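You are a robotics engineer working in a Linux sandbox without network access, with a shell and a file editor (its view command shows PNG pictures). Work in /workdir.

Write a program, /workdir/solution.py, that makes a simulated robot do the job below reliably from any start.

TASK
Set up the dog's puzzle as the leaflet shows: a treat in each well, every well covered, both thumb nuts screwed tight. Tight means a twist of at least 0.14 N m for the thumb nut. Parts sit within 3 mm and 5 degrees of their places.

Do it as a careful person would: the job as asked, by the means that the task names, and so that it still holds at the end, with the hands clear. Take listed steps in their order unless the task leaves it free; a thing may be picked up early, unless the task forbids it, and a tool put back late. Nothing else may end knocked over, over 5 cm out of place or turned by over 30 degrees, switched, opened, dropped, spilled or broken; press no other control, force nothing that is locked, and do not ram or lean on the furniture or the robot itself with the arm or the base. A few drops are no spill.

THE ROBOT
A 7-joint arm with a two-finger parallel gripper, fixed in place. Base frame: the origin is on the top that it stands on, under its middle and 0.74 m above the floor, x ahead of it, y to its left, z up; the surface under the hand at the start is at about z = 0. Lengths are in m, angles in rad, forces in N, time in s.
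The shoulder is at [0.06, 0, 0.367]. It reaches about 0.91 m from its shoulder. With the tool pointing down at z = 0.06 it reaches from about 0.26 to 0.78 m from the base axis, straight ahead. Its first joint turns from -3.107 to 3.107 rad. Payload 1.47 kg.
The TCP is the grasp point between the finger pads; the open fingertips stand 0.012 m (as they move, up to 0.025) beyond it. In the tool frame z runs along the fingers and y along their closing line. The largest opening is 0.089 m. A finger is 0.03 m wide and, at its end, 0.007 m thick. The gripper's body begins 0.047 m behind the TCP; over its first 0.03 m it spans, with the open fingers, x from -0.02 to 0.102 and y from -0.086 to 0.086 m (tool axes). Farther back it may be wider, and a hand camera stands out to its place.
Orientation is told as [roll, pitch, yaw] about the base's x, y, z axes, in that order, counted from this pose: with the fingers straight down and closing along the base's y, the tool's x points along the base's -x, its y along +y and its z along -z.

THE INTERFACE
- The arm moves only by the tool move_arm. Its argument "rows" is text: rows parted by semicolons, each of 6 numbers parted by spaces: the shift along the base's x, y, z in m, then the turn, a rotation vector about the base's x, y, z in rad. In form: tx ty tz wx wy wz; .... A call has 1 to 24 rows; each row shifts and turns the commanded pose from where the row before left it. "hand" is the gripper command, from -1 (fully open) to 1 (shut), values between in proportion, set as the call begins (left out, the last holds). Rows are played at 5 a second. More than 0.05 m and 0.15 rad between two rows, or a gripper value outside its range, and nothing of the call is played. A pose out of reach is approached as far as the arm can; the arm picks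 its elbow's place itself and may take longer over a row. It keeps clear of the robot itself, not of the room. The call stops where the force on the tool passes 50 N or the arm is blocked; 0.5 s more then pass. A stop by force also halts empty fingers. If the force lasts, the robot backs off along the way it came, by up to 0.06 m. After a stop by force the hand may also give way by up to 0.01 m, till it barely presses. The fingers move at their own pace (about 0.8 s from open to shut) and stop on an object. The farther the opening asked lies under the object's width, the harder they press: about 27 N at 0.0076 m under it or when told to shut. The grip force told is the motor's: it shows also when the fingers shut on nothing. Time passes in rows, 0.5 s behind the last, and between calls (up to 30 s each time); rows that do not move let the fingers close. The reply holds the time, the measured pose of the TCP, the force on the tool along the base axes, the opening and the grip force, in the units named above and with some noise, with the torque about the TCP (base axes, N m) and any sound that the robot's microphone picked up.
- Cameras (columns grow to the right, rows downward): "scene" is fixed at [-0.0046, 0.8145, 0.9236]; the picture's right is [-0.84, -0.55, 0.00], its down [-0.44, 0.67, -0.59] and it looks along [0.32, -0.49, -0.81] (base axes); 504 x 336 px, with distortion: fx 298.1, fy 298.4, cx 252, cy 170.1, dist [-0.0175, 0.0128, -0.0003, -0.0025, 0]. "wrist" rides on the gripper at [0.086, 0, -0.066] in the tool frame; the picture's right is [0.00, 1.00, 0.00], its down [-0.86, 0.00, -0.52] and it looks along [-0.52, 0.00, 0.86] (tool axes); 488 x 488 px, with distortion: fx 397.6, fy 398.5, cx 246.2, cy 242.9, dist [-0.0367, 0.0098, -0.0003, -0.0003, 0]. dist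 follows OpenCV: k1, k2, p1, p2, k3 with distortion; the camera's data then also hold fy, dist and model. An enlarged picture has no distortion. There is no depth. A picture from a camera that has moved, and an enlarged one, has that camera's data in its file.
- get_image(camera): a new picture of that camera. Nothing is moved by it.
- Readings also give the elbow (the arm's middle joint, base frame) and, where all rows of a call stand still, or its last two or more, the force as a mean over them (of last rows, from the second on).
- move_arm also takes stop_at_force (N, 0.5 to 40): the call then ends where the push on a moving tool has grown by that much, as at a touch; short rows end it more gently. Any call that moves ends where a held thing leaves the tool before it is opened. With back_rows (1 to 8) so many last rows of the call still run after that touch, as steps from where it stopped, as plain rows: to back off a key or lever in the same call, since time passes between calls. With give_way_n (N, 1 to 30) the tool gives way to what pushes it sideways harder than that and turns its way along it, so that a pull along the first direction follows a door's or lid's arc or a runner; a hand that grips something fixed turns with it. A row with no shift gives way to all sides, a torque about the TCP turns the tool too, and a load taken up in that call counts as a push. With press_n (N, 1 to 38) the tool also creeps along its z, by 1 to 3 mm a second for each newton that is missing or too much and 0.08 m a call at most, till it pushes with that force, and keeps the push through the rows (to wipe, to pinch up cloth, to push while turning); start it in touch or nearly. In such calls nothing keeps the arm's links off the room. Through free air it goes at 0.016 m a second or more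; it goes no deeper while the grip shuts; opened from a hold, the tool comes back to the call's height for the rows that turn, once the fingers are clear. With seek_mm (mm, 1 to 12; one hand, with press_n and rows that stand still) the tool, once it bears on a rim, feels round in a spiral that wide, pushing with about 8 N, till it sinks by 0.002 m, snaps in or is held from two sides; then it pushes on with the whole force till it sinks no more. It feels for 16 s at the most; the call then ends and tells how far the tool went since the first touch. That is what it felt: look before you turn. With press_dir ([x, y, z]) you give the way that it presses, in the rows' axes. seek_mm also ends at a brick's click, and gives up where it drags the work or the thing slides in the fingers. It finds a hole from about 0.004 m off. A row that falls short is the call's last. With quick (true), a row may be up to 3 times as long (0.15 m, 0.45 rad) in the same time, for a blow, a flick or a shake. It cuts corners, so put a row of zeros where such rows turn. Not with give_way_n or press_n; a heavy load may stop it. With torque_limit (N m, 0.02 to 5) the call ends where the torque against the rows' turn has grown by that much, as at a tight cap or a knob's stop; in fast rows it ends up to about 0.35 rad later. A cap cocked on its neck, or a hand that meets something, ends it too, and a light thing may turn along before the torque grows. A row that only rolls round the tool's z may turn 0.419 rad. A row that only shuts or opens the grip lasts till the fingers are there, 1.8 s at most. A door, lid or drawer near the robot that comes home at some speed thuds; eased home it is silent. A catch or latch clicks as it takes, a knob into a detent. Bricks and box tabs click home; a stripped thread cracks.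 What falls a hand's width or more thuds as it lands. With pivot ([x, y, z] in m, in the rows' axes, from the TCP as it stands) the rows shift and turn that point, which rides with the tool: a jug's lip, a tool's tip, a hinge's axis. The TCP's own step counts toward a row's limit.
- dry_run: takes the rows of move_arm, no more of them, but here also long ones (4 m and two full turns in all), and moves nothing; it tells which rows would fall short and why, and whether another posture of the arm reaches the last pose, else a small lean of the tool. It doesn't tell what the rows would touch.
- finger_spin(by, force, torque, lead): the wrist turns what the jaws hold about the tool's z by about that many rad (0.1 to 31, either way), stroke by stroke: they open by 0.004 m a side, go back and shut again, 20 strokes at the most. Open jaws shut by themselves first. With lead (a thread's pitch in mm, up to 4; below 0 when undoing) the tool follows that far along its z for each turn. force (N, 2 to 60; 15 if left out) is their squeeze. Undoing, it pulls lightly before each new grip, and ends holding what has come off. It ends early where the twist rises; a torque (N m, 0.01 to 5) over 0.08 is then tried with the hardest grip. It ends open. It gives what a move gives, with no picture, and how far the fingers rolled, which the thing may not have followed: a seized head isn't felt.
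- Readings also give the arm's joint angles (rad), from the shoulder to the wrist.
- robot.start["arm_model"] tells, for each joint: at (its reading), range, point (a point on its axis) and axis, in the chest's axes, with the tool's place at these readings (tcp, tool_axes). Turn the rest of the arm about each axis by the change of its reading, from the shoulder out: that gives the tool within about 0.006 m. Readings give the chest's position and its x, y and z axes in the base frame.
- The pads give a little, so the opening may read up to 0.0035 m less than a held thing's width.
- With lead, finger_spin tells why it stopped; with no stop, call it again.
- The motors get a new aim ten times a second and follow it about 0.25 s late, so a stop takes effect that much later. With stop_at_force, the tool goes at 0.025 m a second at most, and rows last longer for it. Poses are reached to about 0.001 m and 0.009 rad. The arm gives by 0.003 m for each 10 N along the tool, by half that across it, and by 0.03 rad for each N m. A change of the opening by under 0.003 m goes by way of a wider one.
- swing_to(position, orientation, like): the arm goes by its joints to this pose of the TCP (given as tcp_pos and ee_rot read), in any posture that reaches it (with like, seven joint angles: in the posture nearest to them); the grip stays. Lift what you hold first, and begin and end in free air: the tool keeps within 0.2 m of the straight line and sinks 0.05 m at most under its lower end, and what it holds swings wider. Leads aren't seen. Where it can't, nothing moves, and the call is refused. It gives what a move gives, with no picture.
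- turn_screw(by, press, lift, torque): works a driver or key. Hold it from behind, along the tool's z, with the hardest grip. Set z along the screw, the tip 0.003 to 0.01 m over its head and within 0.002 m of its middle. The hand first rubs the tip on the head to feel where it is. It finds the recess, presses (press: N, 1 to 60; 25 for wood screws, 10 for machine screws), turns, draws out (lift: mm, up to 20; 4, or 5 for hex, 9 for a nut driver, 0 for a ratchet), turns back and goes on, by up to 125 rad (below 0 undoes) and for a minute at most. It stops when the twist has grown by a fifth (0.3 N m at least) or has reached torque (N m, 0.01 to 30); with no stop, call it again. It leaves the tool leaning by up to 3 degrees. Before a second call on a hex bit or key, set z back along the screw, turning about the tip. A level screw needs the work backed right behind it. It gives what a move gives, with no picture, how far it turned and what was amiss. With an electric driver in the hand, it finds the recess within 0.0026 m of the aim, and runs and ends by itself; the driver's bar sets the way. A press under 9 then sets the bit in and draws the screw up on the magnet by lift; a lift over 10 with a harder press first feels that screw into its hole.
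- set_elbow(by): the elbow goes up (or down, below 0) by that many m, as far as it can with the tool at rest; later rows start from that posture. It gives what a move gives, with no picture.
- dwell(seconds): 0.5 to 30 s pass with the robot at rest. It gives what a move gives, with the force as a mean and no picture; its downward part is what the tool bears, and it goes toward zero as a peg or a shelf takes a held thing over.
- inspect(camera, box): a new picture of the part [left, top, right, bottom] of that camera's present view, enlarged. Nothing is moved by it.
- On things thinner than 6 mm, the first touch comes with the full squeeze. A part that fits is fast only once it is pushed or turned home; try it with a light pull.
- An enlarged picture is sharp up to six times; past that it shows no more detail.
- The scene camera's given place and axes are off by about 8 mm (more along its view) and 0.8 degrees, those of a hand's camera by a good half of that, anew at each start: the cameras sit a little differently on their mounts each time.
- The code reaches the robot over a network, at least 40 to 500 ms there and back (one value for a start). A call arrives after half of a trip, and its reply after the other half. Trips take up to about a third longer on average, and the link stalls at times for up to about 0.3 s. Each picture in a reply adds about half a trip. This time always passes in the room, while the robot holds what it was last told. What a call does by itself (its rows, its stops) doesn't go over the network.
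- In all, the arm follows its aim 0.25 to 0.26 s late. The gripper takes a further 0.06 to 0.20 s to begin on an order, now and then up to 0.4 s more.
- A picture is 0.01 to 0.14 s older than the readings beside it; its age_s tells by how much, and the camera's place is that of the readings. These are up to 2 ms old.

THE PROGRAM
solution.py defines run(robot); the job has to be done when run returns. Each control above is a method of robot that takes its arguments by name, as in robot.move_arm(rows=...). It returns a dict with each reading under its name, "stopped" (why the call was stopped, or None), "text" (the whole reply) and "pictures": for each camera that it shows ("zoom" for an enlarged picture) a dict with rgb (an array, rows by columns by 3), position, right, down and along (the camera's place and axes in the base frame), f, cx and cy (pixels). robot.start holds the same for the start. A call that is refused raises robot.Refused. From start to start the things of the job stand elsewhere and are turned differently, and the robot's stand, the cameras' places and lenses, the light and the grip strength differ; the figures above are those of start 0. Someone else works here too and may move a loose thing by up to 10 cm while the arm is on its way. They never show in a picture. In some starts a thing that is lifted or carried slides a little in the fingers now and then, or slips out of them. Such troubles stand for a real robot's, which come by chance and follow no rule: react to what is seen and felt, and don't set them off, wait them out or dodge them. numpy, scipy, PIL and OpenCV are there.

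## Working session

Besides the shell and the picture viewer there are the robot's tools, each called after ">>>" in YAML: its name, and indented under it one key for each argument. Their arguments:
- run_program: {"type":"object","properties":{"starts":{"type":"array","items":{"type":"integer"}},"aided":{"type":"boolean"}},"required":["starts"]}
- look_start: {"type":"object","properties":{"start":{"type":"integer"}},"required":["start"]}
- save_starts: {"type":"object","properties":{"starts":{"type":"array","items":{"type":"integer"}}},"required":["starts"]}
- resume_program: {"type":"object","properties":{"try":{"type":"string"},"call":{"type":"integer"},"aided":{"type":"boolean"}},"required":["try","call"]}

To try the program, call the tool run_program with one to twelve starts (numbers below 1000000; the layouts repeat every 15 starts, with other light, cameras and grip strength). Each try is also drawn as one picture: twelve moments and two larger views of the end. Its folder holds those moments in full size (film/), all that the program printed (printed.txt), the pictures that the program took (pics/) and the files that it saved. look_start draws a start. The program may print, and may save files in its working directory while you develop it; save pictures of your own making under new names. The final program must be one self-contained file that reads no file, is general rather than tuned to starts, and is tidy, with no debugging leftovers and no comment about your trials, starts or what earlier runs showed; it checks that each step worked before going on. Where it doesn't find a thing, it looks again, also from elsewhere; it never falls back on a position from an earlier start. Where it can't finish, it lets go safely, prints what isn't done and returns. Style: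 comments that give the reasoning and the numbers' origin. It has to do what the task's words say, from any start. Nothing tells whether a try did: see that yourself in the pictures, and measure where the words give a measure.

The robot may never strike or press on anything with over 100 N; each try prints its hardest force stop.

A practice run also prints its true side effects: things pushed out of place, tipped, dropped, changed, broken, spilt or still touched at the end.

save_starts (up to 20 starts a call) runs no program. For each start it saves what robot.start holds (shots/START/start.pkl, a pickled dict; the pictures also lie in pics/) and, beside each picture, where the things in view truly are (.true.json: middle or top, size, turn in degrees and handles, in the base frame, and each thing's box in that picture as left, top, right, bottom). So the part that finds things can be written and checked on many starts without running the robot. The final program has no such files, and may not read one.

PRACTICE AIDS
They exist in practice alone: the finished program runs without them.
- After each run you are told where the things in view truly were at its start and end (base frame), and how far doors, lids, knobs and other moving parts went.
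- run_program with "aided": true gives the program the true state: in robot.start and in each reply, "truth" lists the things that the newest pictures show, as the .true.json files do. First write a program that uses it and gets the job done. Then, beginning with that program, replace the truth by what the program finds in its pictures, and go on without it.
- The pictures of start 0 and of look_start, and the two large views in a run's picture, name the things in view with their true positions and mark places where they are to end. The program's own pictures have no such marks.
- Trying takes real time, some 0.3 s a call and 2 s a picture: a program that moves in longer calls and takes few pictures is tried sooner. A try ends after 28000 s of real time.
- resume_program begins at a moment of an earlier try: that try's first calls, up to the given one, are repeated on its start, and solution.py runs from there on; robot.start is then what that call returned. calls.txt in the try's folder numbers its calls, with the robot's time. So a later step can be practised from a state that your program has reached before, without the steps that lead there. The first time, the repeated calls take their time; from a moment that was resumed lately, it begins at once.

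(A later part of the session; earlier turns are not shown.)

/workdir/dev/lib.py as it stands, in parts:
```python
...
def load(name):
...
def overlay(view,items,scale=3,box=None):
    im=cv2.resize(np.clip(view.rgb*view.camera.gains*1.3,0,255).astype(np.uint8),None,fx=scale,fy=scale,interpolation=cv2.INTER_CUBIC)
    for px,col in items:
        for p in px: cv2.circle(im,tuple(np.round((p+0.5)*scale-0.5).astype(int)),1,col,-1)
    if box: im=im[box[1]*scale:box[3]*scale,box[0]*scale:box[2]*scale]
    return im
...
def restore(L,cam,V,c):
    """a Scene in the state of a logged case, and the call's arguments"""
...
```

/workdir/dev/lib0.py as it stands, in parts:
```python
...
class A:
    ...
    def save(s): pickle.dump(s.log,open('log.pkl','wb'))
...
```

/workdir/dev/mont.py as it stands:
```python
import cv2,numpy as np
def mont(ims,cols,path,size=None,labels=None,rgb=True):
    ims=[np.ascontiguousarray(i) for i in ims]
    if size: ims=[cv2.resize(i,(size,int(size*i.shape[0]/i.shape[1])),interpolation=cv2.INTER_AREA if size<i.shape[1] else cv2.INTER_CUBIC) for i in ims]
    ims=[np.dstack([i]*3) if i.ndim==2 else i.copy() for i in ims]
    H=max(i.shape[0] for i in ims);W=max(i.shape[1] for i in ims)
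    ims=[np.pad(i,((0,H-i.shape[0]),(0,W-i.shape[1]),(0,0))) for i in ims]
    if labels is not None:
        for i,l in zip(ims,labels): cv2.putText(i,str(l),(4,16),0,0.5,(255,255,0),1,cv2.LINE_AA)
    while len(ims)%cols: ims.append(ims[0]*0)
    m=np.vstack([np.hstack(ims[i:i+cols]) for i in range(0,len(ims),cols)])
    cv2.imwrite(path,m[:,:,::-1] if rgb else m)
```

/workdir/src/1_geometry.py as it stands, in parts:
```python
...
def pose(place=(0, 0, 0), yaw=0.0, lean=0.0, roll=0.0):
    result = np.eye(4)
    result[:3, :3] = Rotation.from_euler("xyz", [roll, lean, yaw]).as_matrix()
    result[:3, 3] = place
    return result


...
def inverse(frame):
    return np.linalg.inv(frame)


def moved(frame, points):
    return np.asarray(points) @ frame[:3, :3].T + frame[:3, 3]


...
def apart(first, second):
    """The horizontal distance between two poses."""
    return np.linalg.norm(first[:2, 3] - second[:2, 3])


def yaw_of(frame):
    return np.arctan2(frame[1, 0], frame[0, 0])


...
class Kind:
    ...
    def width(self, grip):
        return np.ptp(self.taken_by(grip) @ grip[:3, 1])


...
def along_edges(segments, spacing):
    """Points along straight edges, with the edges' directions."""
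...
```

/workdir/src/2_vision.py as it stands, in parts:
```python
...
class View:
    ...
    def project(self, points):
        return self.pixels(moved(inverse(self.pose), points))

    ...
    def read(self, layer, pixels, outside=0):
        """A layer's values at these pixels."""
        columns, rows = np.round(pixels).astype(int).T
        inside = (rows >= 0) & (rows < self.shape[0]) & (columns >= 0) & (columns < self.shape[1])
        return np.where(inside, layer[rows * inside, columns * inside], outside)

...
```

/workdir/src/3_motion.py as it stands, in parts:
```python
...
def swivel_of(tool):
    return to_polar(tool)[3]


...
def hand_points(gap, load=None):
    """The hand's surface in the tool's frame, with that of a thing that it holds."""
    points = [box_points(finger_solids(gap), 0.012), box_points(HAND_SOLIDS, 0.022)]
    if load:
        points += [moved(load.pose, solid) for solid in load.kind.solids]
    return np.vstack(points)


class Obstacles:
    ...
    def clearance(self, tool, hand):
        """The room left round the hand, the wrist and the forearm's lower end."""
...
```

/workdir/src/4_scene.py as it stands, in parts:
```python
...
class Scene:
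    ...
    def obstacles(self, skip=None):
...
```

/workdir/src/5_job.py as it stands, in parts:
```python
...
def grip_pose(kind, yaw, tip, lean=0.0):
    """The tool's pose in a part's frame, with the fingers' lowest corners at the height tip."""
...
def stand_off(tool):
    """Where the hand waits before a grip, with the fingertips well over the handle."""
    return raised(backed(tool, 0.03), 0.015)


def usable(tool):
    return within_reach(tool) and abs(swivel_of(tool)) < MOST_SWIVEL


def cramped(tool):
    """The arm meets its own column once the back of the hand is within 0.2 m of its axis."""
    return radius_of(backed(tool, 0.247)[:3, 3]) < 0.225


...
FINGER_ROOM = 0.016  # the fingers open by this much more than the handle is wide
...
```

```bash
cd /workdir && sed -n 331,600p src/5_job.py
```

```text
            thing = self.set_down()
        raise Setback(f"no grip was found to fit the {slot.kind.name} in")

    # Fitting

    def bring(self, slot, height, targets=None):
        """Brings the held part to that height over its way in; gives its pose and the tool's at the bottom."""
        arm, scene = self.arm, self.scene
        for _ in range(3):
            grip = inverse(scene.held.pose)
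            for target in targets or [target for _, target in self.placings(slot.kind, grip, slot)]:
                tool = scene.board @ target @ grip
                # The way there passes over the knobs, which stand 0.031 m over the deck.
                if arm.travel(raised(tool, height + 0.03), scene.obstacles(), scene.hand(), [tool]):
                    break
            else:
                raise Setback(f"the place of the {slot.name} cannot be reached")
            for _ in range(2):  # once from above, and again from close by
                self.carry(None)
                view = scene.picture()
                if not scene.measure_held(view):
                    raise Setback(f"the {slot.kind.name} is not in the hand as it was taken")
                if not scene.track_board(view):
                    break
                tool = scene.board @ target @ inverse(scene.held.pose)
                if tilt_of(tool @ DOWN) > {NUT: 0.04, TREAT: 0.25}.get(slot.kind, 0.08):
                    raise Setback(f"the {slot.kind.name} has turned in the fingers")
                if arm.touch(raised(tool, height), step=0.005):
                    self.carry(arm.line(raised(tool, height + 0.03)))
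                    raise Setback(f"the {slot.kind.name} met something over the board")
            else:
                return target, tool
            scene.follow_board()
        raise Setback("the board is not where it was")

    def lower(self, tool):
        """Lowers the held part till it bears; gives how far it then is over where it should be."""
        self.arm.touch(raised(tool, -0.003))
        note("lowered", self.arm.tool[:3, 3] - tool[:3, 3], self.arm.reply["wrist_force"], self.arm.reply["stopped"])
        self.carry(None)
        return self.arm.tool[2, 3] - tool[2, 3]

    def put_treat(self, slot):
        target, tool = self.bring(slot, 0.02)
        if self.arm.touch(tool, step=0.002) and self.arm.aim[2, 3] > tool[2, 3] + 0.003:
            self.carry(self.arm.line(raised(tool, 0.04)))
            raise Setback("the treat met the rim of its well")
        self.carry(None)
        slot.lying = raised(target, WELL_FLOOR - target[2, 3])
        self.let_go(self.arm.gap + 0.008)

    def put_lid(self, slot):
        """Lays a slider or the block into the channel, or a cover's eye over its stud."""
        height = (STUD_TOP if slot.kind is COVER else RAIL) - DECK + 0.003
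        target, tool = self.bring(slot, height)
        # There is about a millimetre of play. Where it bears on a rim, try as far to each side.
        for aside in ((0, 0), (0, 1), (0, -1), (1, 0), (-1, 0), (1, 1), (-1, -1), (1, -1), (-1, 1)):
            trial = pose(self.scene.board[:3, :2] @ aside * 0.001) @ tool
            if any(aside):
                self.carry(self.arm.follow([raised(self.arm.aim, 0.002), raised(trial, height)]))
            if self.lower(trial) < 0.0035:
                slot.lying = target
                self.let_go()
                return
        self.carry(self.arm.line(raised(tool, height + 0.03)))
        raise Setback(f"the {slot.name} does not go into its place")

    def push(self, slot):
        """Pushes a lid to its slot with one open finger, which leaves it free to follow its guide."""
        arm, scene, kind = self.arm, self.scene, slot.kind
        way = slot.pose[:3, 3] - slot.lying[:3, 3]
        along = slot.pose[:3, 1 if kind is COVER else 0]  # a cover swings, the others slide
        way = along * (way @ along)
        obstacles, choices = scene.obstacles(), []
        for side, skew in itertools.product((-1, 1), (0, -0.25, 0.25, -0.5, 0.5)):
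            grip = grip_pose(kind, (0 if kind is COVER else np.pi / 2) + (side < 0) * np.pi + skew, kind.tip)
            gap = kind.width(grip) + FINGER_ROOM
            start = scene.board @ slot.lying @ grip
            slack = FINGER_ROOM / 2 / np.cos(skew)
            end = pose(scene.board[:3, :3] @ (way + slack * along * np.sign(way @ along))) @ start
            hand = hand_points(gap)
            if self.room(start, hand, obstacles) > 0 and self.room(end, hand, scene.fixtures()) > 0:
                choices.append((swivel_of(start) ** 2 + 8 * abs(skew), start, end, gap))
        for _, start, end, gap in sorted(choices, key=lambda choice: choice[0]):
            if arm.travel(stand_off(start), obstacles, scene.hand(gap), [start, end], gap):
                break
        else:
            raise Setback(f"the {slot.name} cannot be reached")
        if not arm.touch(start, step=0.004):
            arm.touch(end, 4.0, 0.003)
            left = inverse(scene.board)[:3, :3] @ (end[:3, 3] - arm.tool[:3, 3])
            note("pushed", way, left, arm.reply["wrist_force"], arm.reply["stopped"])
            if left @ way < way @ way:
                slot.lying = pose(way - along * (left @ along)) @ slot.lying
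            arm.line(pose((start[:3, 3] - end[:3, 3]) / apart(start, end) * 0.004) @ arm.aim)
        arm.line(stand_off(arm.aim), 0.012)

    def stroke(self, slot):
        """The widest clear stroke round a stud: the tool's first pose in the board's frame, and the turn."""
        scene = self.scene
        polar = to_polar(scene.board @ slot.pose @ grip_pose(NUT, 0, NUT.tip))
        obstacles, hand = scene.obstacles(slot), hand_points(NUT_GAP)
        runs = [[]]
        for swivel in np.arange(2.5, -2.51, -0.1):  # clockwise from above, as a nut is screwed on
            tool = from_polar([*polar[:3], swivel, 0, 0])
            if obstacles.clearance(tool, hand) > 0.002:
                runs[-1].append(tool)
            else:
                runs.append([])
        run = max(runs, key=len)
        if len(run) < 6:
            raise Setback(f"there is no room to turn the {slot.name}")
        # Up to half a turn, finger_spin makes one stroke from where the hand is.
        run = run[max(0, len(run) - 29) // 2:][:29]
        return inverse(scene.board) @ run[0], 0.1 * (len(run) - 1)

    def put_nut(self, slot):
        """Sets a nut on its stud and gives it its first stroke without letting go."""
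        start, turn = self.stroke(slot)
        target = pose(slot.pose[:3, 3], yaw_of(start @ self.scene.held.pose))
        _, tool = self.bring(slot, STUD_TOP - STUD_SHOULDER + 0.003, [target])
        if abs(self.scene.held.pose[0, 3]) > 0.0015:
            raise Setback("the thumb nut is off the axis that the hand turns about")
        slot.lying = raised(slot.pose, self.lower(tool))
        self.scene.held = None
        self.screw(slot, True)

    def screw(self, slot, holding=False):
        """Turns a nut on its stud, stroke by stroke, till its twist has risen."""
        arm, scene = self.arm, self.scene
        start, turn = self.stroke(slot)
        height = slot.lying[2, 3] - STUD_SHOULDER
        if not holding:
            tool = raised(scene.board @ start, height)
            if not arm.travel(stand_off(tool), scene.obstacles(slot), scene.hand(NUT_GAP), [tool], NUT_GAP):
                raise Setback(f"the {slot.name} cannot be reached")
            if arm.touch(tool, step=0.004):
                arm.line(stand_off(tool))
                raise Setback(f"the fingers met something over the {slot.name}")
        # The thread is good for six turns; eight are allowed.
        for _ in range(int(16 * np.pi / turn)):
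            reply = arm.take(self.robot.finger_spin(by=turn, force=15, torque=TIGHT, lead=1000 * PITCH))
            height = max(0, height - PITCH * reply["fingers rolled"] / (2 * np.pi))
            slot.lying = raised(slot.pose, height)
            note("spin", reply["fingers rolled"], reply["strokes"], arm.gap, height, inverse(scene.board @ slot.pose)[:3] @ arm.tool[:, 3], reply["stopped"])
            if reply["stopped"] or arm.gap < NUT_GAP - 0.01:
                break
            dragged = apart(arm.tool, scene.board @ start) > 0.0025
            arm.follow(polar_path([arm.polar, to_polar(raised(scene.board @ start, height))]))
            if dragged and scene.track_board(scene.picture()):  # a stroke off the axis drags the board
                arm.line(raised(scene.board @ start, height))
        slot.tight = "rose to the torque" in (reply["stopped"] or "")
        self.let_go(NUT_GAP)

    def check(self, slot):
        """Looks at a part that has been put on the board, and sets it right if need be."""
        scene = self.scene
        sides = [0.0, 1.3, -1.3]
        for _ in range(8):
            view = scene.picture()
            if not scene.track_board(view):
                scene.follow_board()
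            elif scene.measure_fitted(slot, view):
                if in_place(slot) and (slot.kind is not NUT or slot.tight):
                    slot.done = True
                    return
                (self.screw if slot.kind is NUT else self.push)(slot)
                continue
            if not sides:
                scene.loose.append(Thing(slot.kind, scene.board @ slot.lying, fallen=True))
                slot.lying = None
                raise Setback(f"the {slot.name} is not where it was put")
            scene.look_at(moved(scene.board, slot.lying[:3, 3]), 0.2, sides.pop(0), 0.45)
        raise Setback(f"the {slot.name} does not come to its place")

    # The whole job

    def fill(self, slot):
        if slot.lying is None:
            self.fetch(slot)
            {TREAT: self.put_treat, NUT: self.put_nut}.get(slot.kind, self.put_lid)(slot)
        if not slot.done:
            self.check(slot)

    def review(self):
        """A look over the whole board; what is not clearly in place there is checked again."""
        scene = self.scene
        view = scene.follow_board(0.3)
        for slot in scene.slots:
            if slot.kind is not TREAT and not (scene.measure_fitted(slot, view) and in_place(slot)):
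                slot.done = False

    def recover(self):
        """Frees the hand after a setback, and marks where a part has slipped out of it."""
        arm, scene = self.arm, self.scene
        if self.dropped():
            place = (arm.tool @ scene.held.pose)[:2, 3]
            scene.loose.append(Thing(scene.held.kind, pose((*place, 0)), fallen=True))
            scene.held = None
            arm.grip(0.04)
        elif scene.held:
            self.set_down()

    def persist(self, step, *arguments):
        for attempt in range(8):
            self.arm.choosy = attempt < 3
            try:
                self.recover()
                return step(*arguments)
            except (Setback, self.robot.Refused) as setback:
                note("setback", str(setback))
                reason = setback
        raise Stuck(reason)

    def fill_all(self):
        for slot in self.scene.slots:
            if not slot.done:
                self.persist(self.fill, slot)

    def do(self):
        self.scene.explore()
        self.fill_all()
        self.persist(self.review)
        self.fill_all()

    def withdraw(self):
        """Leaves the hand empty and well over the table."""
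        arm = self.arm
        with contextlib.suppress(Stuck):
            self.persist(lambda: None)
        if self.scene.held:  # no bare place can be reached, so it is laid on what is below
            with contextlib.suppress(Setback):
                arm.touch(raised(arm.aim, -arm.aim[2, 3]), step=0.004)
            self.let_go()
        arm.line(raised(arm.aim, max(0, TRAVEL + 0.03 - arm.aim[2, 3])))


def run(robot):
    job = Job(robot)
    try:
        job.do()
        print("The puzzle is set up.")
    except Stuck as reason:
        print(f"Stopped: {reason}. Not done:", ", ".join(slot.name for slot in job.scene.slots if not slot.done))
    job.withdraw()
```

```bash
cd /workdir && cat dev/lib.py dev/hooks.py dev/show.py dev/sub.py dev/drop.py dev/ends.py; ls runs
```

```text
import sys,pickle,glob
sys.path.insert(0,'dev')
from mont import mont
def note(*a): pass
for f in sorted(glob.glob('src/*.py')): exec(open(f).read())
np.set_printoptions(precision=1,suppress=True,linewidth=200)
class Lazy(dict):
    def __getitem__(s,n):
        e,last,cam=dict.__getitem__(s,n)
        v=View(list(e['reply']['pictures'].values())[0],cam,reading_pose(last),e['gap']); v.truth=e['reply'].get('truth'); v.n=n
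        return v
def load(name):
    L=pickle.load(open(sorted(glob.glob(f'runs/{name}*'),key=len)[0]+'/log.pkl','rb'))
    cam=Camera(L['start']); V=Lazy()
    last=L['start']
    for e in L['log']:
        if 'tcp_pos' in e['reply']: last=e['reply']
        if e['call'] in('get_image','inspect'): V[e['n']]=(e,last,cam)
    cam.balance([V[n] for n in list(V)[:5]])
    for n in L['notes']:
        if n[1]=='calibration': cam.mount=cam.mount@twist(n[2]['values'][:6])
    return L,cam,V
def overlay(view,items,scale=3,box=None):
    im=cv2.resize(np.clip(view.rgb*view.camera.gains*1.3,0,255).astype(np.uint8),None,fx=scale,fy=scale,interpolation=cv2.INTER_CUBIC)
    for px,col in items:
        for p in px: cv2.circle(im,tuple(np.round((p+0.5)*scale-0.5).astype(int)),1,col,-1)
    if box: im=im[box[1]*scale:box[3]*scale,box[0]*scale:box[2]*scale]
    return im
def part_px(view,kind,frame):
    T=inverse(view.pose)@frame; p,_=outline(view,kind.solids,T); return view.pixels(moved(T,p))
def finger_px(view):
    T=inverse(view.pose)@view.tool; p,_=outline(view,finger_solids(view.gap),T); return view.pixels(moved(T,p))
KN={k.name:k for k in KINDS}
def restore(L,cam,V,c):
    """a Scene in the state of a logged case, and the call's arguments"""
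    sc=Scene.__new__(Scene); sc.camera=cam; cam.mount=c['mount']; cam.gains=c['gains']
    sc.slots=leaflet_steps(); sc.leaflet=c['leaflet']; sc.board=c['board']; sc.taken=c['taken']
    for s,(l,t,d) in zip(sc.slots,c['slots']): s.lying,s.tight,s.done=(None if l is None else l.copy()),t,d
    def un(a):
        if a[0]=='view': return V[a[1]]
        if a[0]=='slot': return [s for s in sc.slots if s.name==a[1]][0]
        if a[0]=='thing': return Thing(KN[a[1]],a[2].copy(),a[3])
        if a[0]=='kind': return KN[a[1]]
        if a[0]=='list': return [un(x) for x in a[1]]
        return a[1]
    sc.held=un(c['held']); sc.loose=un(c['loose'])
    return sc,un(c['args'])
def case(name,n,what):
    L,cam,V=load(name)
    return restore(L,cam,V,[c for c in L['cases'] if c['n']==n and c['name']==what][0])

# ---- dev hooks
import pickle as _pk, time as _tm, traceback as _tb
_LOG=[]
_real_run=run
class _Spy:
    def __init__(s,rb): s._rb=rb; s.start=rb.start; s.Refused=rb.Refused; s.last=rb.start
    def __getattr__(s,n):
        f=getattr(s._rb,n)
        def g(**k):
            r=f(**k)
            import sys
            st=[]; fr=sys._getframe(1)
            while fr and len(st)<5: st.append(fr.f_code.co_name); fr=fr.f_back
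            if 'tcp_pos' in r: s.last=r
            _LOG.append(dict(n=len(_LOG)+1,call=n,args=k,stack=st,reply=r,gap=s.last['finger_gap']))
            return r
        return g
def run(robot):
    np.set_printoptions(precision=1,suppress=True,linewidth=160)
    try: _real_run(_Spy(robot))
    except Exception: print(_tb.format_exc()[-420:])
    finally: _pk.dump(dict(start=robot.start,log=_LOG,notes=_NOTES,cases=_CASES),open('log.pkl','wb'))
_NOTES=[]
def _plain(a):
    if isinstance(a,(list,tuple)): return [_plain(x) for x in a]
    if isinstance(a,Fit): return dict(share=round(float(a.share),2),misfit=round(float(a.misfit),2),values=a.values.copy())
    if isinstance(a,np.ndarray): return a.copy()
    if isinstance(a,(Thing,Slot,Kind,Exception)): return str(getattr(a,'name',None) or getattr(getattr(a,'kind',None),'name',None) or a)
    return a
def note(*a):
    _NOTES.append([len(_LOG)]+_plain(a))
    if a[0] in ('setback',) and 'has slipped' not in a[1] and 'left the tool' not in a[1]: print(len(_LOG),*_plain(a))
_t0=_tm.time()
_CASES=[]
_pic=Scene.picture
def _picture(self):
    v=_pic(self); v.n=len(_LOG); return v
Scene.picture=_picture
def _pack(a):
    if isinstance(a,View): return ('view',a.n)
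    if isinstance(a,Slot): return ('slot',a.name)
    if isinstance(a,Thing): return ('thing',a.kind.name,a.pose.copy(),a.match)
    if isinstance(a,Kind): return ('kind',a.name)
    if isinstance(a,list): return ('list',[_pack(x) for x in a])
    return ('raw',a)
def _snap(name):
    f=getattr(Scene,name)
    def g(self,*a,**k):
        c=lambda x: None if x is None else x.copy()
        st=dict(n=len(_LOG),name=name,leaflet=c(self.leaflet),board=c(self.board),mount=self.camera.mount.copy(),gains=self.camera.gains.copy(),
                slots=[(c(s.lying),s.tight,s.done) for s in self.slots],held=_pack(self.held),taken=c(self.taken),loose=_pack(self.loose),args=_pack(list(a)),kw=k)
        _CASES.append(st)
        r=f(self,*a,**k); st['result']=r if isinstance(r,(bool,np.bool_)) else None
        return r
    setattr(Scene,name,g)
for _n in ('measure','measure_held','measure_fitted','track_board','notice','examine_fallen'): _snap(_n)
"""show.py RUN [from to] [-p] : notes of a run; -p montage of pictures"""
import sys,pickle,glob
sys.path.insert(0,'dev')
from mont import mont
exec(open('src/1_geometry.py').read()); exec(open('src/2_vision.py').read())
np.set_printoptions(precision=1,suppress=True,linewidth=200)
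args=[a for a in sys.argv[1:] if not a.startswith('-')]; opts=[a for a in sys.argv[1:] if a.startswith('-')]
run=sorted(glob.glob(f'runs/{args[0]}*'),key=len)[0]
L=pickle.load(open(run+'/log.pkl','rb'))
a,b=(int(args[1]),int(args[2])) if len(args)>2 else (0,9999)
only=[o[3:].split(',') for o in opts if o.startswith('-k=')]
def fmt(x,held=False):
    if isinstance(x,np.ndarray) and x.shape==(4,4):
        r=np.degrees(Rotation.from_matrix((DOWN@x if held else x)[:3,:3]).as_euler('xyz'))
        return f'{1000*x[:3,3]}{r}'
    if isinstance(x,np.ndarray): return str(1000*x)
    if isinstance(x,dict): return f"s{x['share']}/m{x['misfit']}"+(f" d{1000*x['values']}" if '-v' in opts else '')
    if isinstance(x,list): return '['+' '.join(fmt(y) for y in x)+']'
    if isinstance(x,float): return f'{x:.4g}'
    return str(x)[:70]
if '-q' not in opts:
  for n in L['notes']:
    if a<=n[0]<=b and (not only or n[1] in only[0]): print(n[0],*[fmt(x,n[1]=='held') for x in n[1:]])
if '-c' in opts:
    for e in L['log']:
        if a<=e['n']<=b:
            r=e['reply']; k={k:(v if k!='rows' else v.count(';')+1) for k,v in e['args'].items()}
            print(e['n'],e['call'],e['stack'][1:4],k,1000*np.array(r['tcp_pos']) if 'tcp_pos' in r else r['text'][:60],r.get('wrist_force',''),r.get('finger_gap',''),(r.get('stopped') or '')[:80])
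if '-p' in opts:
    P=[(e['n'],list(e['reply']['pictures'].values())[0]['rgb']) for e in L['log'] if e['call'] in('get_image','inspect') and a<=e['n']<=b]
    cols=4 if len(P)>6 else min(3,len(P))
    mont([p[1] for p in P],cols,'my/show.png',size=380 if cols==4 else 488,labels=[p[0] for p in P])
def sub(p,*pairs):
    s=open(p).read()
    for a,b in zip(pairs[::2],pairs[1::2]):
        assert a in s,(p,a)
        s=s.replace(a,b)
    open(p,'w').write(s)
def between(p,a,b,new):
    s=open(p).read(); i=s.index(a); j=s.index(b,i+1) if b else len(s)
    open(p,'w').write(s[:i]+new+s[j:])

# ---- dev: lets go of parts over the board, to practise the recovery
_bring=Job.bring
_dropped=set()
_rng=None
DROP_SHARE=0.6
def _dropping(self,slot,height,targets=None):
    global _rng
    if _rng is None: _rng=np.random.default_rng(int(abs(self.scene.board[0,3])*1e7))
    if slot.name not in _dropped:
        _dropped.add(slot.name)
        if _rng.random()<DROP_SHARE:
            arm,scene=self.arm,self.scene
            for _ in range(10):
                place=moved(scene.board,(_rng.uniform(-.14,.14),_rng.uniform(-.095,.095),TRAVEL))
                tool=from_polar([bearing_of(place),radius_of(place),TRAVEL,_rng.uniform(-1.5,1.5),0,0])
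                if scene.obstacles().clearance(tool,scene.hand())>0.004 and arm.travel(tool,scene.obstacles(),scene.hand()):
                    arm.grip(arm.gap+0.012); arm.grip(0)
                    note('drop',slot.name,moved(inverse(scene.board),place))
                    self.carry(None)
    return _bring(self,slot,height,targets)
Job.bring=_dropping
# last pictures of runs that stopped, with what the program believed
exec(open('dev/lib.py').read())
import os
ims=[]
for a in sys.argv[1:]:
    run,n=a.split(':'); n=int(n)
    L,cam,V=load(run)
    ns=[x for x in L['notes'] if x[1] in('fallen','measure') and x[0]<=n][-1]
    k=KN[ns[2]]; P=ns[3]; cen=moved(P,(k.corners.min(0)+k.corners.max(0))/2)
    b=[c['board'] for c in L['cases'] if c['n']<=n][-1]
    print(run,ns[:3],'at',np.round(cen,3).tolist(),'r %.2f'%radius_of(cen),'inb',1000*moved(inverse(b),cen),'tilt %.0f'%np.degrees(tilt_of(P)),'xaxis in board',np.round((inverse(b)@P)[:3,0],2).tolist())
    for m in [m for m in V if m<=ns[0]][-2:]:
        v=V[m]; x,y=v.project(cen[None])[0].astype(int); h=110
        x=np.clip(x,h,488-h); y=np.clip(y,h,488-h)
        im=overlay(v,[(part_px(v,k,P),(255,0,255))],2,(x-h,y-h,x+h,y+h)); cv2.putText(im,f'{run[9:]}:{m}',(2,22),0,0.8,(255,255,255),2); ims.append(im)
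mont(ims,6,'my/show.png',260)
002_start1
003_start1
004_start1
005_start1
006_start8
007_start8
008_start1
010_start4
011_start0
011_start10
011_start11
011_start12
011_start2
011_start5
011_start6
011_start9
012_start0
012_start11
012_start12
012_start5
012_start6
013_start0
014_start0
015_start0
016_start0
017_start0
018_start0
019_start0
020_start0
021_start11
022_start1
022_start11
022_start12
022_start5
023_start16
023_start17
023_start18
023_start19
023_start21
023_start22
023_start23
023_start24
024_start20
024_start23
024_start25
024_start26
024_start27
024_start28
024_start29
024_start30
024_start32
024_start33
024_start36
024_start37
026_start48
027_start39
027_start43
027_start45
027_start48
028_start31
028_start34
028_start43
028_start45
028_start47
028_start48
028_start51
028_start52
```

```bash
cd /workdir && cat src/2_vision.py
```

```text
# ----------------------------------------------------------------------------------- vision
TABLE_GREEN = np.array([0.82, 1.0, 0.80])  # the table's colour in neutral light
WOOD_HUE = (30, 44)


class Camera:
    """What is learnt about the hand's camera during the job."""

    def __init__(self, start):
        self.mount = inverse(reading_pose(start)) @ camera_pose(start["pictures"]["wrist"])
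        self.gains = np.ones(3)

    def balance(self, views):
        """Takes out the colour cast, by the table that fills much of these views."""
        pixels = np.vstack([view.rgb[::4, ::4].reshape(-1, 3) for view in views]).astype(float)
        red, green, blue = pixels.T
        table = pixels[(green > 0.545 * (red + blue)) & (green > 0.98 * red) & (green > 50)]
        if len(table):
            colour = np.median(table, axis=0)
            self.gains = TABLE_GREEN / colour * colour[1]
        for view in views:
            view.develop()


def reading_pose(reply):
    roll, pitch, yaw = reply["ee_rot"]
    return tool_pose(reply["tcp_pos"], yaw, pitch, roll)


def camera_pose(picture):
    result = pose(picture["position"])
    axes = np.array([picture["right"], picture["down"], picture["along"]]).T
    result[:3, :3] = Rotation.from_matrix(axes).as_matrix()
    return result


class View:
    """One picture of the hand's camera.

    It is placed by the tool's reading, in which the arm is also steered: the camera's place
    as told with the picture differs from that by about a millimetre.
    """

    def __init__(self, picture, camera, tool, gap):
        self.camera, self.tool, self.gap = camera, tool, gap
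        self.rgb = np.asarray(picture["rgb"])
        self.shape = self.rgb.shape[:2]
        self.focal = np.array([picture["f"], picture.get("fy", picture["f"])])
        # cx and cy count from the picture's corner, array indices from a pixel's middle.
        self.centre = np.array([picture["cx"], picture["cy"]]) - 0.5
        self.dist = np.array(picture.get("dist", np.zeros(5)), float)
        self.develop()

    def develop(self):
        smooth = cv2.GaussianBlur((self.rgb * self.camera.gains).astype(np.float32), (0, 0), 0.8)
        self.smooth = smooth
        hue, self.saturation, self.value = cv2.split(cv2.cvtColor(smooth, cv2.COLOR_RGB2HSV))
        self.hue = (hue + 90) % 360 - 90
        red, green, blue = cv2.split(smooth)
        self.table = (green > 0.545 * (red + blue) + 1) & (np.abs(red - blue) < 0.2 * green)
        # Shares of colour ignore shadows; the offsets keep the grain of dark pixels down.
        self.chroma = smooth / (smooth.sum(axis=2, keepdims=True) + 20)
        self.log = np.log(smooth + 10)

    @property
    def pose(self):
        return self.tool @ self.camera.mount

    def pixels(self, points):
        """Where points given in the camera's frame show."""
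        x, y = np.clip(points[:, :2] / np.maximum(points[:, 2:], 0.005), -3, 3).T
        k1, k2, p1, p2, k3 = self.dist
        r2 = np.minimum(x * x + y * y, 1.5)  # beyond the picture the lens model does not hold
        radial = 1 + r2 * (k1 + r2 * (k2 + r2 * k3))
        bent = np.c_[x * radial + 2 * p1 * x * y + p2 * (r2 + 2 * x * x),
                     y * radial + 2 * p2 * x * y + p1 * (r2 + 2 * y * y)]
        return bent * self.focal + self.centre

    def project(self, points):
        return self.pixels(moved(inverse(self.pose), points))

    def on_level(self, pixels, z):
        """The points at height z that these pixels show."""
        flat = (np.reshape(pixels, (-1, 1, 2)) - self.centre) / self.focal
        flat = cv2.undistortPoints(flat, np.eye(3), self.dist)[:, 0]
        rays = np.c_[flat, np.ones(len(flat))] @ self.pose[:3, :3].T
        eye = self.pose[:3, 3]
        return eye + rays * ((z - eye[2]) / np.minimum(rays[:, 2:], -0.05))

    def read(self, layer, pixels, outside=0):
        """A layer's values at these pixels."""
        columns, rows = np.round(pixels).astype(int).T
        inside = (rows >= 0) & (rows < self.shape[0]) & (columns >= 0) & (columns < self.shape[1])
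        return np.where(inside, layer[rows * inside, columns * inside], outside)

    def paint(self, solids, frame=np.eye(4), grow=0):
        """The pixels that these solids cover, with a rim of so many more."""
        mask = np.zeros(self.shape, np.uint8)
        to_camera = inverse(self.pose) @ frame
        for solid in solids:
            corners = moved(to_camera, solid)
            if corners[:, 2].max() > 0.02:
                hull = cv2.convexHull(np.round(self.pixels(corners) * 8).astype(np.int32))
                cv2.fillConvexPoly(mask, hull, 1, shift=3)
        return grown(mask, grow)

    def fingers(self, grow=5):
        return self.paint(finger_solids(self.gap), self.tool, grow)

    def coloured(self, hue, saturation):
        return ((self.hue > hue[0]) & (self.hue < hue[1]) & (self.saturation > saturation)
                & (self.value > 14))

    def table_top(self):
        """The table with whatever stands on it: the hull of its green."""
        green = cv2.erode(self.table.astype(np.uint8), np.ones((5, 5), np.uint8))
        _, labels, stats, _ = cv2.connectedComponentsWithStats(green)
        areas = stats[1:, cv2.CC_STAT_AREA]
        mask = np.zeros(self.shape, np.uint8)
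        if len(areas) and areas.max() > 500:
            large = np.isin(labels, 1 + np.flatnonzero(areas > 0.05 * areas.max()))
            cv2.fillConvexPoly(mask, cv2.convexHull(cv2.findNonZero(large.astype(np.uint8))), 1)
        return grown(mask, 4)


def grown(mask, by):
    kernel = cv2.getStructuringElement(cv2.MORPH_ELLIPSE, (2 * by + 1, 2 * by + 1))
    return cv2.dilate(mask.astype(np.uint8), kernel) > 0


def patches(mask, least):
    """The connected patches of a mask, the largest first, without thin fringes of colour."""
    opened = cv2.morphologyEx(mask.astype(np.uint8), cv2.MORPH_OPEN, np.ones((3, 3), np.uint8))
    _, labels, stats, _ = cv2.connectedComponentsWithStats(opened)
    areas = stats[1:, cv2.CC_STAT_AREA]
    return [labels == 1 + index for index in np.argsort(-areas) if areas[index] >= least]


def centroid(mask):
    moments = cv2.moments(mask.astype(np.uint8), binaryImage=True)
    return np.array([moments["m10"], moments["m01"]]) / max(moments["m00"], 1)


def outline(view, solids, to_camera):
    """Points on the outline of joined solids, with directions that run round it clockwise."""
    seen = [view.pixels(moved(to_camera, solid)).astype(np.float32) for solid in solids]
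    orders = [cv2.convexHull(pixels, returnPoints=False).ravel() for pixels in seen]
    points, directions = [], []
    for index, (solid, order) in enumerate(zip(solids, orders)):
        spots, ways = along_edges(list(zip(solid[order], solid[np.roll(order, -1)])), 0.002)
        pixels = view.pixels(moved(to_camera, spots))
        free = np.ones(len(spots), bool)
        for other in range(len(solids)):
            if other != index:
                hull = seen[other][orders[other]]
                free &= [cv2.pointPolygonTest(hull, tuple(pixel), True) < -1.5 for pixel in pixels]
        points.append(spots[free])
        directions.append(ways[free])
    return np.vstack(points), np.vstack(directions)


class Sight:
    """A model's edges as looked for in one view.

    Edges in the hidden pixels are left out, and so are those that lie behind the blockers.
    """

    def __init__(self, view, hidden, blockers=None):
        self.view, self.hidden, self.blockers = view, hidden, blockers

    def edges(self, to_camera):
        return BOARD_EDGES

    def contrast(self, pixels):
        """How strong an edge is between each two samples across the model's edge."""
        return np.linalg.norm(self.steps(self.view.log, pixels), axis=-1)

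    @staticmethod
    def samples(layer, pixels):
        pixels = pixels.astype(np.float32)
        return cv2.remap(layer, pixels[..., 0], pixels[..., 1], cv2.INTER_LINEAR,
                         borderMode=cv2.BORDER_REPLICATE)

    def steps(self, layer, pixels):
        values = self.samples(layer, pixels)
        return values[:, 8:] - values[:, :-8]

    def match(self, to_camera, reach):
        """Searches across the edges for their image, as far as reach (m) to either side.

        Gives the model's points, the pixels found for them, the normals there, and which
        of the points have a clear edge.
        """
        view = self.view
        points, directions = self.edges(to_camera)
        near = moved(to_camera, points)
        pixels = view.pixels(near)
        along = view.pixels(moved(to_camera, points + 1e-4 * directions)) - pixels
        along /= np.linalg.norm(along, axis=1, keepdims=True) + 1e-12
        normals = np.c_[along[:, 1], -along[:, 0]]
        shown = (near[:, 2] > 0.03) & ~view.read(self.hidden, pixels, True).astype(bool)
        shown &= np.all((pixels > 3) & (pixels < np.array(view.shape[::-1]) - 4), axis=1)
        if self.blockers:
            shown &= ~self.blockers.hide(view.pose[:3, 3], moved(view.pose, near))
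        points, pixels, normals = points[shown], pixels[shown], normals[shown]
        if not len(points):
            return points, pixels, normals, np.zeros(0, bool)
        span = max(2.5, reach * view.focal[0] / np.median(near[shown, 2]))
        offsets = np.arange(-span - 1, span + 1.01, 0.25)  # a step spans 8 samples, or 2 pixels
        strength = self.contrast(pixels[:, None] + offsets[:, None] * normals[:, None])
        offsets = offsets[4:-4]
        # Among edges of like strength the nearest is the likeliest.
        best = (strength * (1 - 0.4 * (offsets / span) ** 2)).argmax(axis=1)
        found = pixels + offsets[best, None] * normals
        clear = (strength[np.arange(len(best)), best] > 0.06) & (best > 0) & (best < len(offsets) - 1)
        return points, found, normals, clear & ~view.read(self.hidden, found, True).astype(bool)


class PartSight(Sight):
    """A part's outline, which is where its own colour ends."""

    def __init__(self, view, hidden, kind, blockers=None):
        super().__init__(view, hidden, blockers)
        self.kind = kind
        self.colour = self.shades = None

    def edges(self, to_camera):
        view = self.view
        if self.colour is None:
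            own = view.paint(self.kind.solids, view.pose @ to_camera) & ~self.hidden
            own &= view.coloured(self.kind.hue, self.kind.saturation)
            self.colour = np.median(view.chroma[own], axis=0) if own.any() else np.full(3, np.nan)
            # Its lit and its shaded sides differ, so the colour near each place is kept too.
            weights = own[..., None] + np.float32(0.001)
            sums = cv2.blur(np.dstack([np.where(own[..., None], view.chroma, self.colour) * weights, weights]), (15, 15))
            self.shades = (sums[..., :3] / sums[..., 3:]).astype(np.float32)
        return outline(view, self.kind.solids, to_camera)

    def contrast(self, pixels):
        chroma = self.samples(self.view.chroma, pixels)
        offsets = chroma - self.colour
        # Glare draws the part's colour towards white, so that way is also left out once.
        paler = 1 / 3 - self.colour
        glare = np.clip(offsets @ paler / (paler @ paler), 0, 1)[..., None] * paler
        near = self.samples(self.shades, pixels.mean(axis=1, keepdims=True))
        unlike = np.linalg.norm([offsets, offsets - glare, chroma - near], axis=-1)
        # Colour tells which edge it is, but spreads from the brighter side; the step in
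        # brightness tells more exactly where it is.
        ending = ndimage.maximum_filter1d((unlike[..., 8:] - unlike[..., :-8]).max(axis=0), 9, axis=1)
        step = np.linalg.norm(self.steps(self.view.smooth, pixels), axis=-1)
        return np.nan_to_num(4 * ending * (step / (ndimage.maximum_filter1d(step, 17, axis=1) + 0.5)))


@dataclass
class Fit:
    values: np.ndarray
    share: float    # of the edge points in view that lie on an edge in the picture
    misfit: float   # their mean distance from it, in pixels, each counted as 2 at the most


def refine(sights, to_camera, spread, reaches):
    """Fits values so that the edges of to_camera(values, view) fall on those in the views.

    The values start at zero and are held to it by their spread. Each round searches less far.
    """
    spread = np.asarray(spread, float)
    values, errors, total = np.zeros(len(spread)), np.zeros(0), 0
    for reach in reaches:
        matches = [sight.match(to_camera(values, sight.view), reach) for sight in sights]
        total = sum(len(clear) for *_, clear in matches)

        def distances(trial):
            return np.concatenate([
                ((sight.view.pixels(moved(to_camera(trial, sight.view), points[clear]))
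                  - found[clear]) * normals[clear]).sum(axis=1)
                for sight, (points, found, normals, clear) in zip(sights, matches)])

        scale = max(0.6, 500 * reach)  # pixels; matches further off than this count little
        for _ in range(4):
            errors = distances(values)
            slopes = np.array([(distances(values + 1e-5 * unit) - errors) / 1e-5
                               for unit in np.eye(len(values))])
            # Neighbouring points err alike, so each counts as if it were off by 2 pixels.
            weights = 1 / (1 + (errors / scale) ** 2) / 2.0 ** 2
            values = values - np.linalg.solve(
                (slopes * weights) @ slopes.T + np.diag(spread ** -2),
                (slopes * weights) @ errors + values / spread ** 2)
        errors = np.abs(distances(values))
    total = max(total, 12)  # a handful of points proves nothing
    return Fit(values, (errors < 1.3).sum() / total,
               (np.minimum(errors, 2).sum() + 2 * (total - len(errors))) / total)


def shifted(frame, values):
    """A frame after a shift along the base's axes and a turn about its own origin."""
    result = twist(np.r_[0, 0, 0, values[3:6]]) @ frame
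    result[:3, 3] = frame[:3, 3] + values[:3]
    return result


def fit_pose(sights, guess, spread, reaches):
    """Refines a pose in the base frame; spread holds for its shift and its turn."""
    fit = refine(sights, lambda values, view: inverse(view.pose) @ shifted(guess, values),
                 spread, reaches)
    return shifted(guess, fit.values), fit


FIXED = 1e-5  # the spread of a value that is known


def flat(shift, turn, height=FIXED):
    """The spread of a thing that lies level."""
    return [shift, shift, height, FIXED, FIXED, turn]


def rough_pose(view, patch, kind, z, hidden):
    """The level pose at height z in which a part best covers a patch."""
    middle = centroid(patch)
    height = z + kind.height / 3
    start = view.on_level(middle, height)[0]
    best = Thing(kind, pose(start), 0.0)
    for yaw in np.arange(0, kind.symmetry, np.pi / 18) if kind.symmetry else [0.0]:
        frame = pose((*start[:2], z), yaw)
        for _ in range(2):
            drawn = view.paint(kind.solids, frame) & ~hidden
            if drawn.any():
                frame[:2, 3] += (start - view.on_level(centroid(drawn), height)[0])[:2]
        drawn = view.paint(kind.solids, frame) & ~hidden
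        match = (drawn & patch).sum() / (drawn | patch).sum()
        if match > best.match:
            best = Thing(kind, frame, match)
    return best


def crossing(views, masks):
    """The point at which the rays through the masks' middles meet; for one ray, the deck's level."""
    weights = np.diag([0, 0, 1e-4])
    pulls = weights[2] * DECK
    for view, mask in zip(views, masks):
        eye = view.pose[:3, 3]
        ray = view.on_level(centroid(mask), 0)[0] - eye
        across = np.eye(3) - np.outer(ray, ray) / (ray @ ray)
        weights, pulls = weights + across, pulls + across @ eye
    return np.linalg.solve(weights, pulls)


def hole_votes(views, frame):
    """In how many views, less those that speak against it, a nut's dark hole is in its foot."""
    votes = 0
    for view, (z, side) in itertools.product(views, ((0, -1), (NUT.height, 1))):
        way = view.pose[:3, 3] - moved(frame, (0, 0, z))
        if side * frame[:3, 2] @ way > 0.25 * np.linalg.norm(way):
            inner, ring = (np.median(view.read(view.value, view.project(moved(frame, disc(radius, z)))))
                           for radius in (0.0015, 0.009))
            votes += -side if inner < 0.6 * ring else side
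    return votes


def tumbled_pose(sights, masks, ground):
    """The pose, in any orientation, that best fits a part's patches in several views; and how well."""
    kind, views = sights[0].kind, [sight.view for sight in sights]
    middle = crossing(views, masks)
    faces = np.vstack([kind.corners * (share, share, 1) for share in (1, 0.5, 0)])

    def drawn(frame):
        return [sight.view.paint(kind.solids, frame) & ~sight.hidden for sight in sights]

    def match(frame):
        return np.mean([(one & other).sum() / (one | other).sum() for one, other in zip(drawn(frame), masks)])

    def sense(frame):
        """The outline hardly tells up from down; but a part neither floats nor sinks in."""
        room = ground.distance(moved(frame, faces))
        return -5 * max(0, -room, room - 0.008) + (0.04 * hole_votes(views, frame) if kind is NUT else 0)

    step = np.pi / 8
    guesses = []
    for tilt in step * np.arange(5 if kind is TREAT else 9):  # a treat is as good either way up
        for way in np.linspace(0, 2 * np.pi, max(1, round(16 * np.sin(tilt))), endpoint=False):
            for yaw in np.arange(0, max(kind.symmetry, step) - 0.01, step):
                frame = pose(middle, way, tilt) @ pose((0, 0, -kind.height / 3), yaw)
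                guesses.append(pose(middle - crossing(views, drawn(frame))) @ frame)
    fits = [fit_pose(sights, guess, [0.006] * 3 + [0.25] * 3, (0.006, 0.004, 0.002, 0.001, 0.001))
            for guess in sorted(guesses, key=lambda guess: -match(guess) - sense(guess))[:16]]
    note("tumbled", kind.name, [(frame, fit, float(match(frame)), float(sense(frame))) for frame, fit in fits])
    return max(((frame, (fit.share + match(frame)) / 2) for frame, fit in fits),
               key=lambda pair: pair[1] + sense(pair[0]))


def spot_parts(view, hidden):
    """The parts that lie on the table in this view, roughly placed."""
    hidden = hidden | view.fingers()
    allowed = view.table_top() & ~hidden
    things = []
    for kind in KINDS:
        for patch in patches(view.coloured(kind.hue, kind.saturation) & allowed, 25):
            place = view.on_level(centroid(patch), 0.01)[0]
            size = view.paint(kind.solids, pose((*place[:2], 0))).sum()
            # Treats and covers share their hue, but a cover is either stronger in colour or aglare.
            strong = np.median(view.saturation[patch]) > 0.72
            light = np.median(view.value[patch]) / table_value(view)
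            likely = {TREAT: not strong and light < 1.35, COVER: strong or light > 1}.get(kind, True)
            if likely and 0.3 * size < patch.sum() < 1.8 * size:
                thing = rough_pose(view, patch, kind, 0.0, hidden)
                thing.match *= min(1.0, patch.sum() / (0.7 * size))  # less if partly hidden
                things.append(thing)
    return [thing for thing in things if thing.match > 0.3]


def board_patch(view, hidden):
    """The largest patch of wood on the table, or None."""
    wood = view.coloured(WOOD_HUE, 0.36) & view.table_top() & ~hidden
    found = patches(wood, 1500)
    return found[0] if found else None


def paper_and_print(view):
    """The pixels of paper, and those among coloured drawings on it; a pale wall has none of these."""
    paper = (view.saturation < 0.2) & ~view.table & (view.value > 0.7 * table_value(view))
    ink = (view.saturation > 0.3) & ~view.table & (view.value > 0.3 * table_value(view))
    outlines = ink & grown(paper, 3) & ~grown(view.table & (view.saturation > 0.12), 4)
    # The drawings are up to 50 pixels wide and as far apart; a lone edge does not outlast this.
    drawn = ~grown(~grown(outlines, 25), 31)
    printed = grown(drawn, 22) & ~view.table
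    return paper | printed, printed


def find_leaflet(views):
    """The leaflet's pose: where a printed sheet stands behind a strip of bare table."""
    across = np.linspace(-0.195, 0.195, 9)
    up = np.linspace(0.015, 0.29, 6)
    sheet = moved(LEAFLET_SHEET, [(x, y, 0) for x in across for y in up])
    beside = moved(LEAFLET_SHEET, [(side * 0.232, y, 0) for side in (-1, 1) for y in up])
    before = np.array([(x, -0.018, 0) for x in np.linspace(-0.22, 0.22, 13)])
    layers = [[cv2.GaussianBlur(((2.0 * mask - 1) * ~view.fingers()).astype(np.float32), (0, 0), 3)
               for mask in (*paper_and_print(view), view.table)] for view in views]

    def scores(trials, printed=1):
        x, y, yaw = (column[:, None] for column in trials.T)
        total = np.zeros(len(trials))
        for points, layer, sign in ((sheet, 0, 0.5), (sheet, 1, printed), (beside, 0, -1), (before, 2, 1.5)):
            placed = np.stack([x + np.cos(yaw) * points[:, 0] - np.sin(yaw) * points[:, 1],
                               y + np.sin(yaw) * points[:, 0] + np.cos(yaw) * points[:, 1],
                               0 * x + points[:, 2]], axis=-1).reshape(-1, 3)
            for view, both in zip(views, layers):
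                votes = view.read(both[layer], view.project(placed))
                total += sign * votes.reshape(len(trials), -1).sum(axis=1)
        return total

    # It stands within the arm's reach and faces the robot, give or take 50 degrees.
    trials = np.array([(*around_shoulder(bearing, radius, 0)[:2], bearing - np.pi / 2 + facing)
                       for radius in np.arange(0.3, 0.85, 0.03)
                       for bearing in np.arange(-1.9, 1.9, 0.045 / radius)
                       for facing in np.arange(-0.9, 0.91, 0.15)])
    trials = trials[np.argsort(-scores(trials))[:25]]
    for step in (0.016, 0.008, 0.008, 0.004, 0.002):
        moves = cuboid(*[(-1, 0, 1)] * 3) * (step, step, 4 * step)
        trials = (trials[:, None] + moves).reshape(-1, 3)
        # The print tells which thing it is, but only the paper's outline just where it stands.
        trials = trials[np.argsort(-scores(trials, printed=step > 0.01))[:25]]
    x, y, yaw = trials[0]
    return pose((x, y, 0), yaw), scores(trials[:1])[0] / len(sheet)


def table_value(view):
    return np.median(view.value[view.table]) if view.table.any() else np.inf


def around_shoulder(bearing, radius, z):
    return np.array([SHOULDER[0] + radius * np.cos(bearing), radius * np.sin(bearing), z])


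def bearing_of(place):
    return np.arctan2(place[1], place[0] - SHOULDER[0])


def radius_of(place):
    return np.hypot(place[0] - SHOULDER[0], place[1])


def board_guesses(view, patch):
    """The two poses, half a turn apart, of the rectangle round a patch of wood."""
    corners = view.on_level(cv2.findNonZero(patch.astype(np.uint8))[:, 0], DECK)[:, :2]
    middle, (length, width), degrees = cv2.minAreaRect(corners.astype(np.float32))
    yaw = np.radians(degrees + 90 * (width > length))
    return [pose((*middle, 0), yaw + turn) for turn in (0, np.pi)]
```

```bash
cd /workdir && python3 dev/show.py 028_start51 215 230 -c | cut -c1-230; python3 dev/show.py 028_start51 0 9999 -k=leaflet,setback | cut -c1-200
```

```text
219 track [ 539.2 -246.7    0.3][ -0.   -0.  -53.8] s0.99/m0.28
219 fitted treat in the front right well [ 0.7  0.7 -0. ][ 0.   0.  -0.2] s0.91/m0.47 0.9976
223 rim 0.9514
223 measure treat [417.5 339.7   0. ][  0.    0.  129.2] [s0.93/m0.39]
223 setback the treat cannot be reached
224 elbow [ 0.5  0.2  0.3  2.4 -0.7  0.2  0.9] [ 0.5  0.2  0.3  2.4 -0.7  0.2  0.9] [ 0.  -0.5  0.2] None
227 rim 0.9302
227 measure treat [417.7 339.7   0. ][  0.  -0. 130.] [s0.96/m0.33]
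227 setback the treat cannot be reached
228 elbow [-0.5  0.6  1.1  2.2 -0.4  0.6 -1.1] [-0.1  0.4  0.7  2.2  0.2  0.6 -1.5] [-0.6  0.5 -0.2] None
215 move_arm ['line', 'touch', 'bring'] {'rows': 1, 'stop_at_force': 3.0} [ 544.4 -326.6   78.2] [-0.5, 0.3, 0.5] 0.0201 
216 move_arm ['line', 'touch', 'put_treat'] {'rows': 11, 'stop_at_force': 3.0} [ 543.9 -326.6   58.5] [-0.1, 0.7, 0.4] 0.0201 
217 move_arm ['let_go', 'put_treat', 'fill'] {'rows': 1, 'hand': 0.36711711711711714} [ 543.9 -326.6   58.6] [-0.7, -0.4, 0.4] 0.028 
218 move_arm ['line', 'let_go', 'put_treat'] {'rows': 4} [ 544.6 -326.9  103.9] [-0.3, 0.5, -0.4] 0.0282 
219 get_image ['_picture', 'check', 'fill'] {'camera': 'wrist'} taken   
220 dry_run ['can_follow', 'travel', 'look_at'] {'rows': 24} every row is in reach   
221 move_arm ['travel', 'look_at', 'examine'] {'rows': 24} [468.5 283.  169.8] [0.0, -0.4, -0.3] 0.0282 
222 move_arm ['travel', 'look_at', 'examine'] {'rows': 8} [409.6 336.8 173.8] [0.1, 0.2, -0.3] 0.0282 
223 get_image ['_picture', 'look_at', 'examine'] {'camera': 'wrist'} taken   
224 set_elbow ['travel', 'look_at', 'examine'] {'by': 0.3} [409.7 336.8 173.9] [0.9, 0.6, -0.5] 0.0282 
225 dry_run ['can_follow', 'travel', 'look_at'] {'rows': 19} every row is in reach   
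226 move_arm ['travel', 'look_at', 'examine'] {'rows': 21} [420.4 332.6 173.5] [0.5, 0.2, -0.1] 0.0282 
227 get_image ['_picture', 'look_at', 'examine'] {'camera': 'wrist'} taken   
228 set_elbow ['travel', 'look_at', 'examine'] {'by': 0.3} [419.9 332.8 173.4] [-0.3, -0.5, 0.2] 0.0282 
229 dry_run ['can_follow', 'travel', 'look_at'] {'rows': 10} every row is in reach   
230 move_arm ['travel', 'look_at', 'examine'] {'rows': 12} [219.2 204.5 173.9] [-0.1, -0.7, -1.2] 0.0282 
17 leaflet [585.3 149.2   0. ][  0.    0.  -45.1] 2.27
53 setback the part has slipped out of the fingers
143 setback the part has slipped out of the fingers
223 setback the treat cannot be reached
227 setback the treat cannot be reached
245 setback the part has slipped out of the fingers
326 setback the treat cannot be reached
330 setback the treat cannot be reached
335 setback the treat cannot be reached
340 setback the treat cannot be reached
343 setback the treat cannot be reached
347 setback the treat cannot be reached
351 setback the treat cannot be reached
354 setback the treat cannot be reached
```

```bash
cd /workdir && cat > dev/t_room.py <<'E'
import sys
exec(open('dev/lib.py').read())
run,n=sys.argv[1],int(sys.argv[2])
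L,cam,V=load(run)
sc,args=restore(L,cam,V,[c for c in L['cases'] if c['n']==n and c['name']=='measure'][0])
th=args[0]; view=args[1][0]
print('thing in leaflet frame',1000*moved(inverse(sc.leaflet),th.pose[:3,3]),np.degrees(yaw_of(inverse(sc.leaflet)@th.pose)))
print('leaflet',sc.leaflet[:3,3]*1000,np.degrees(yaw_of(sc.leaflet)))
sc.loose=[t for t in sc.loose if apart(t.pose,th.pose)>0.01]
for t in sc.loose: print(t.kind.name,1000*t.pose[:3,3])
ob=sc.obstacles()
kind=th.kind
for lean in (0,0.3,0.6,0.9,-0.3,-0.6,-0.9):
    row=[]
    for yaw in np.arange(4)*np.pi/2:
        g=grip_pose(kind,yaw,max(kind.handle_foot + 0.003, kind.tip - abs(lean) / 100),lean); tool=th.pose@g; h=hand_points(kind.width(g)+FINGER_ROOM)
        row.append(f'{1000*ob.clearance(tool,h):5.1f}/{1000*ob.clearance(stand_off(tool),h):5.1f} sw{swivel_of(tool):4.1f} {"U" if usable(tool) else "-"}{"C" if cramped(tool) else " "}')
    print(lean,' | '.join(row))
im=overlay(view,[(view.project(moved(sc.leaflet,along_edges([((-.21,0,0),(.21,0,0)),((.21,0,0),(.21,.193,0)),((-.21,0,0),(-.21,.193,0))],0.003)[0])),(255,0,255))],2)
from PIL import Image; Image.fromarray(im).save('my/show.png')
E
python3 dev/t_room.py 028_start51 223; grep -i -A12 leaflet shots/6/pics/*scene*.true.json | head -40
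```

```text
thing in leaflet frame [-236.9    2.9    0. ] 178.17408095545
leaflet [573.3 161.2   0. ] -48.17408095544999
thumb nut [ 199.9 -118.7    0. ]
thumb nut [ 293.7 -169.5    0. ]
slider [ 753.  -333.9    0. ]
slider [516.1  61.5   0. ]
swing cover [ 672.3 -497.8    0. ]
swing cover [640.3 -33.6   0. ]
treat [215.  210.6   0. ]
bone block [442.  -2.   0.]
0  -7.7/ -0.8 sw-1.6 U  | -13.4/ -1.8 sw-0.1 U  |  -7.7/ -0.8 sw 1.5 U  | -13.4/  0.4 sw 3.1 - 
0.3  -2.0/  4.2 sw-1.6 U  | -12.5/  1.7 sw-0.1 U  | -13.8/ -9.4 sw 1.5 U  | -13.0/ -8.1 sw 3.1 - 
0.6  -4.2/ 12.3 sw-1.6 U  | -13.7/ 15.7 sw-0.1 U  | -13.6/-13.9 sw 1.5 U  | -40.8/-41.5 sw 3.1 - 
0.9  -0.1/ 23.6 sw-1.7 U  | -11.1/ 26.0 sw-0.1 U  | -14.0/-13.7 sw 1.5 U  | -80.7/-104.2 sw 3.1 - 
-0.3 -13.8/ -9.4 sw-1.6 U  | -13.0/ -5.0 sw-0.1 U  |  -2.0/  4.2 sw 1.5 U  | -12.5/  7.0 sw 3.1 - 
-0.6 -13.6/-13.9 sw-1.6 U  | -40.8/-41.5 sw-0.1 U  |  -4.2/ 12.3 sw 1.5 U  | -13.7/ 15.7 sw 3.1 - 
-0.9 -17.9/-13.7 sw-1.6 U  | -80.7/-104.2 sw-0.1 -  | -17.9/ 15.8 sw 1.5 U  | -18.4/ 15.3 sw 3.1 - 
```

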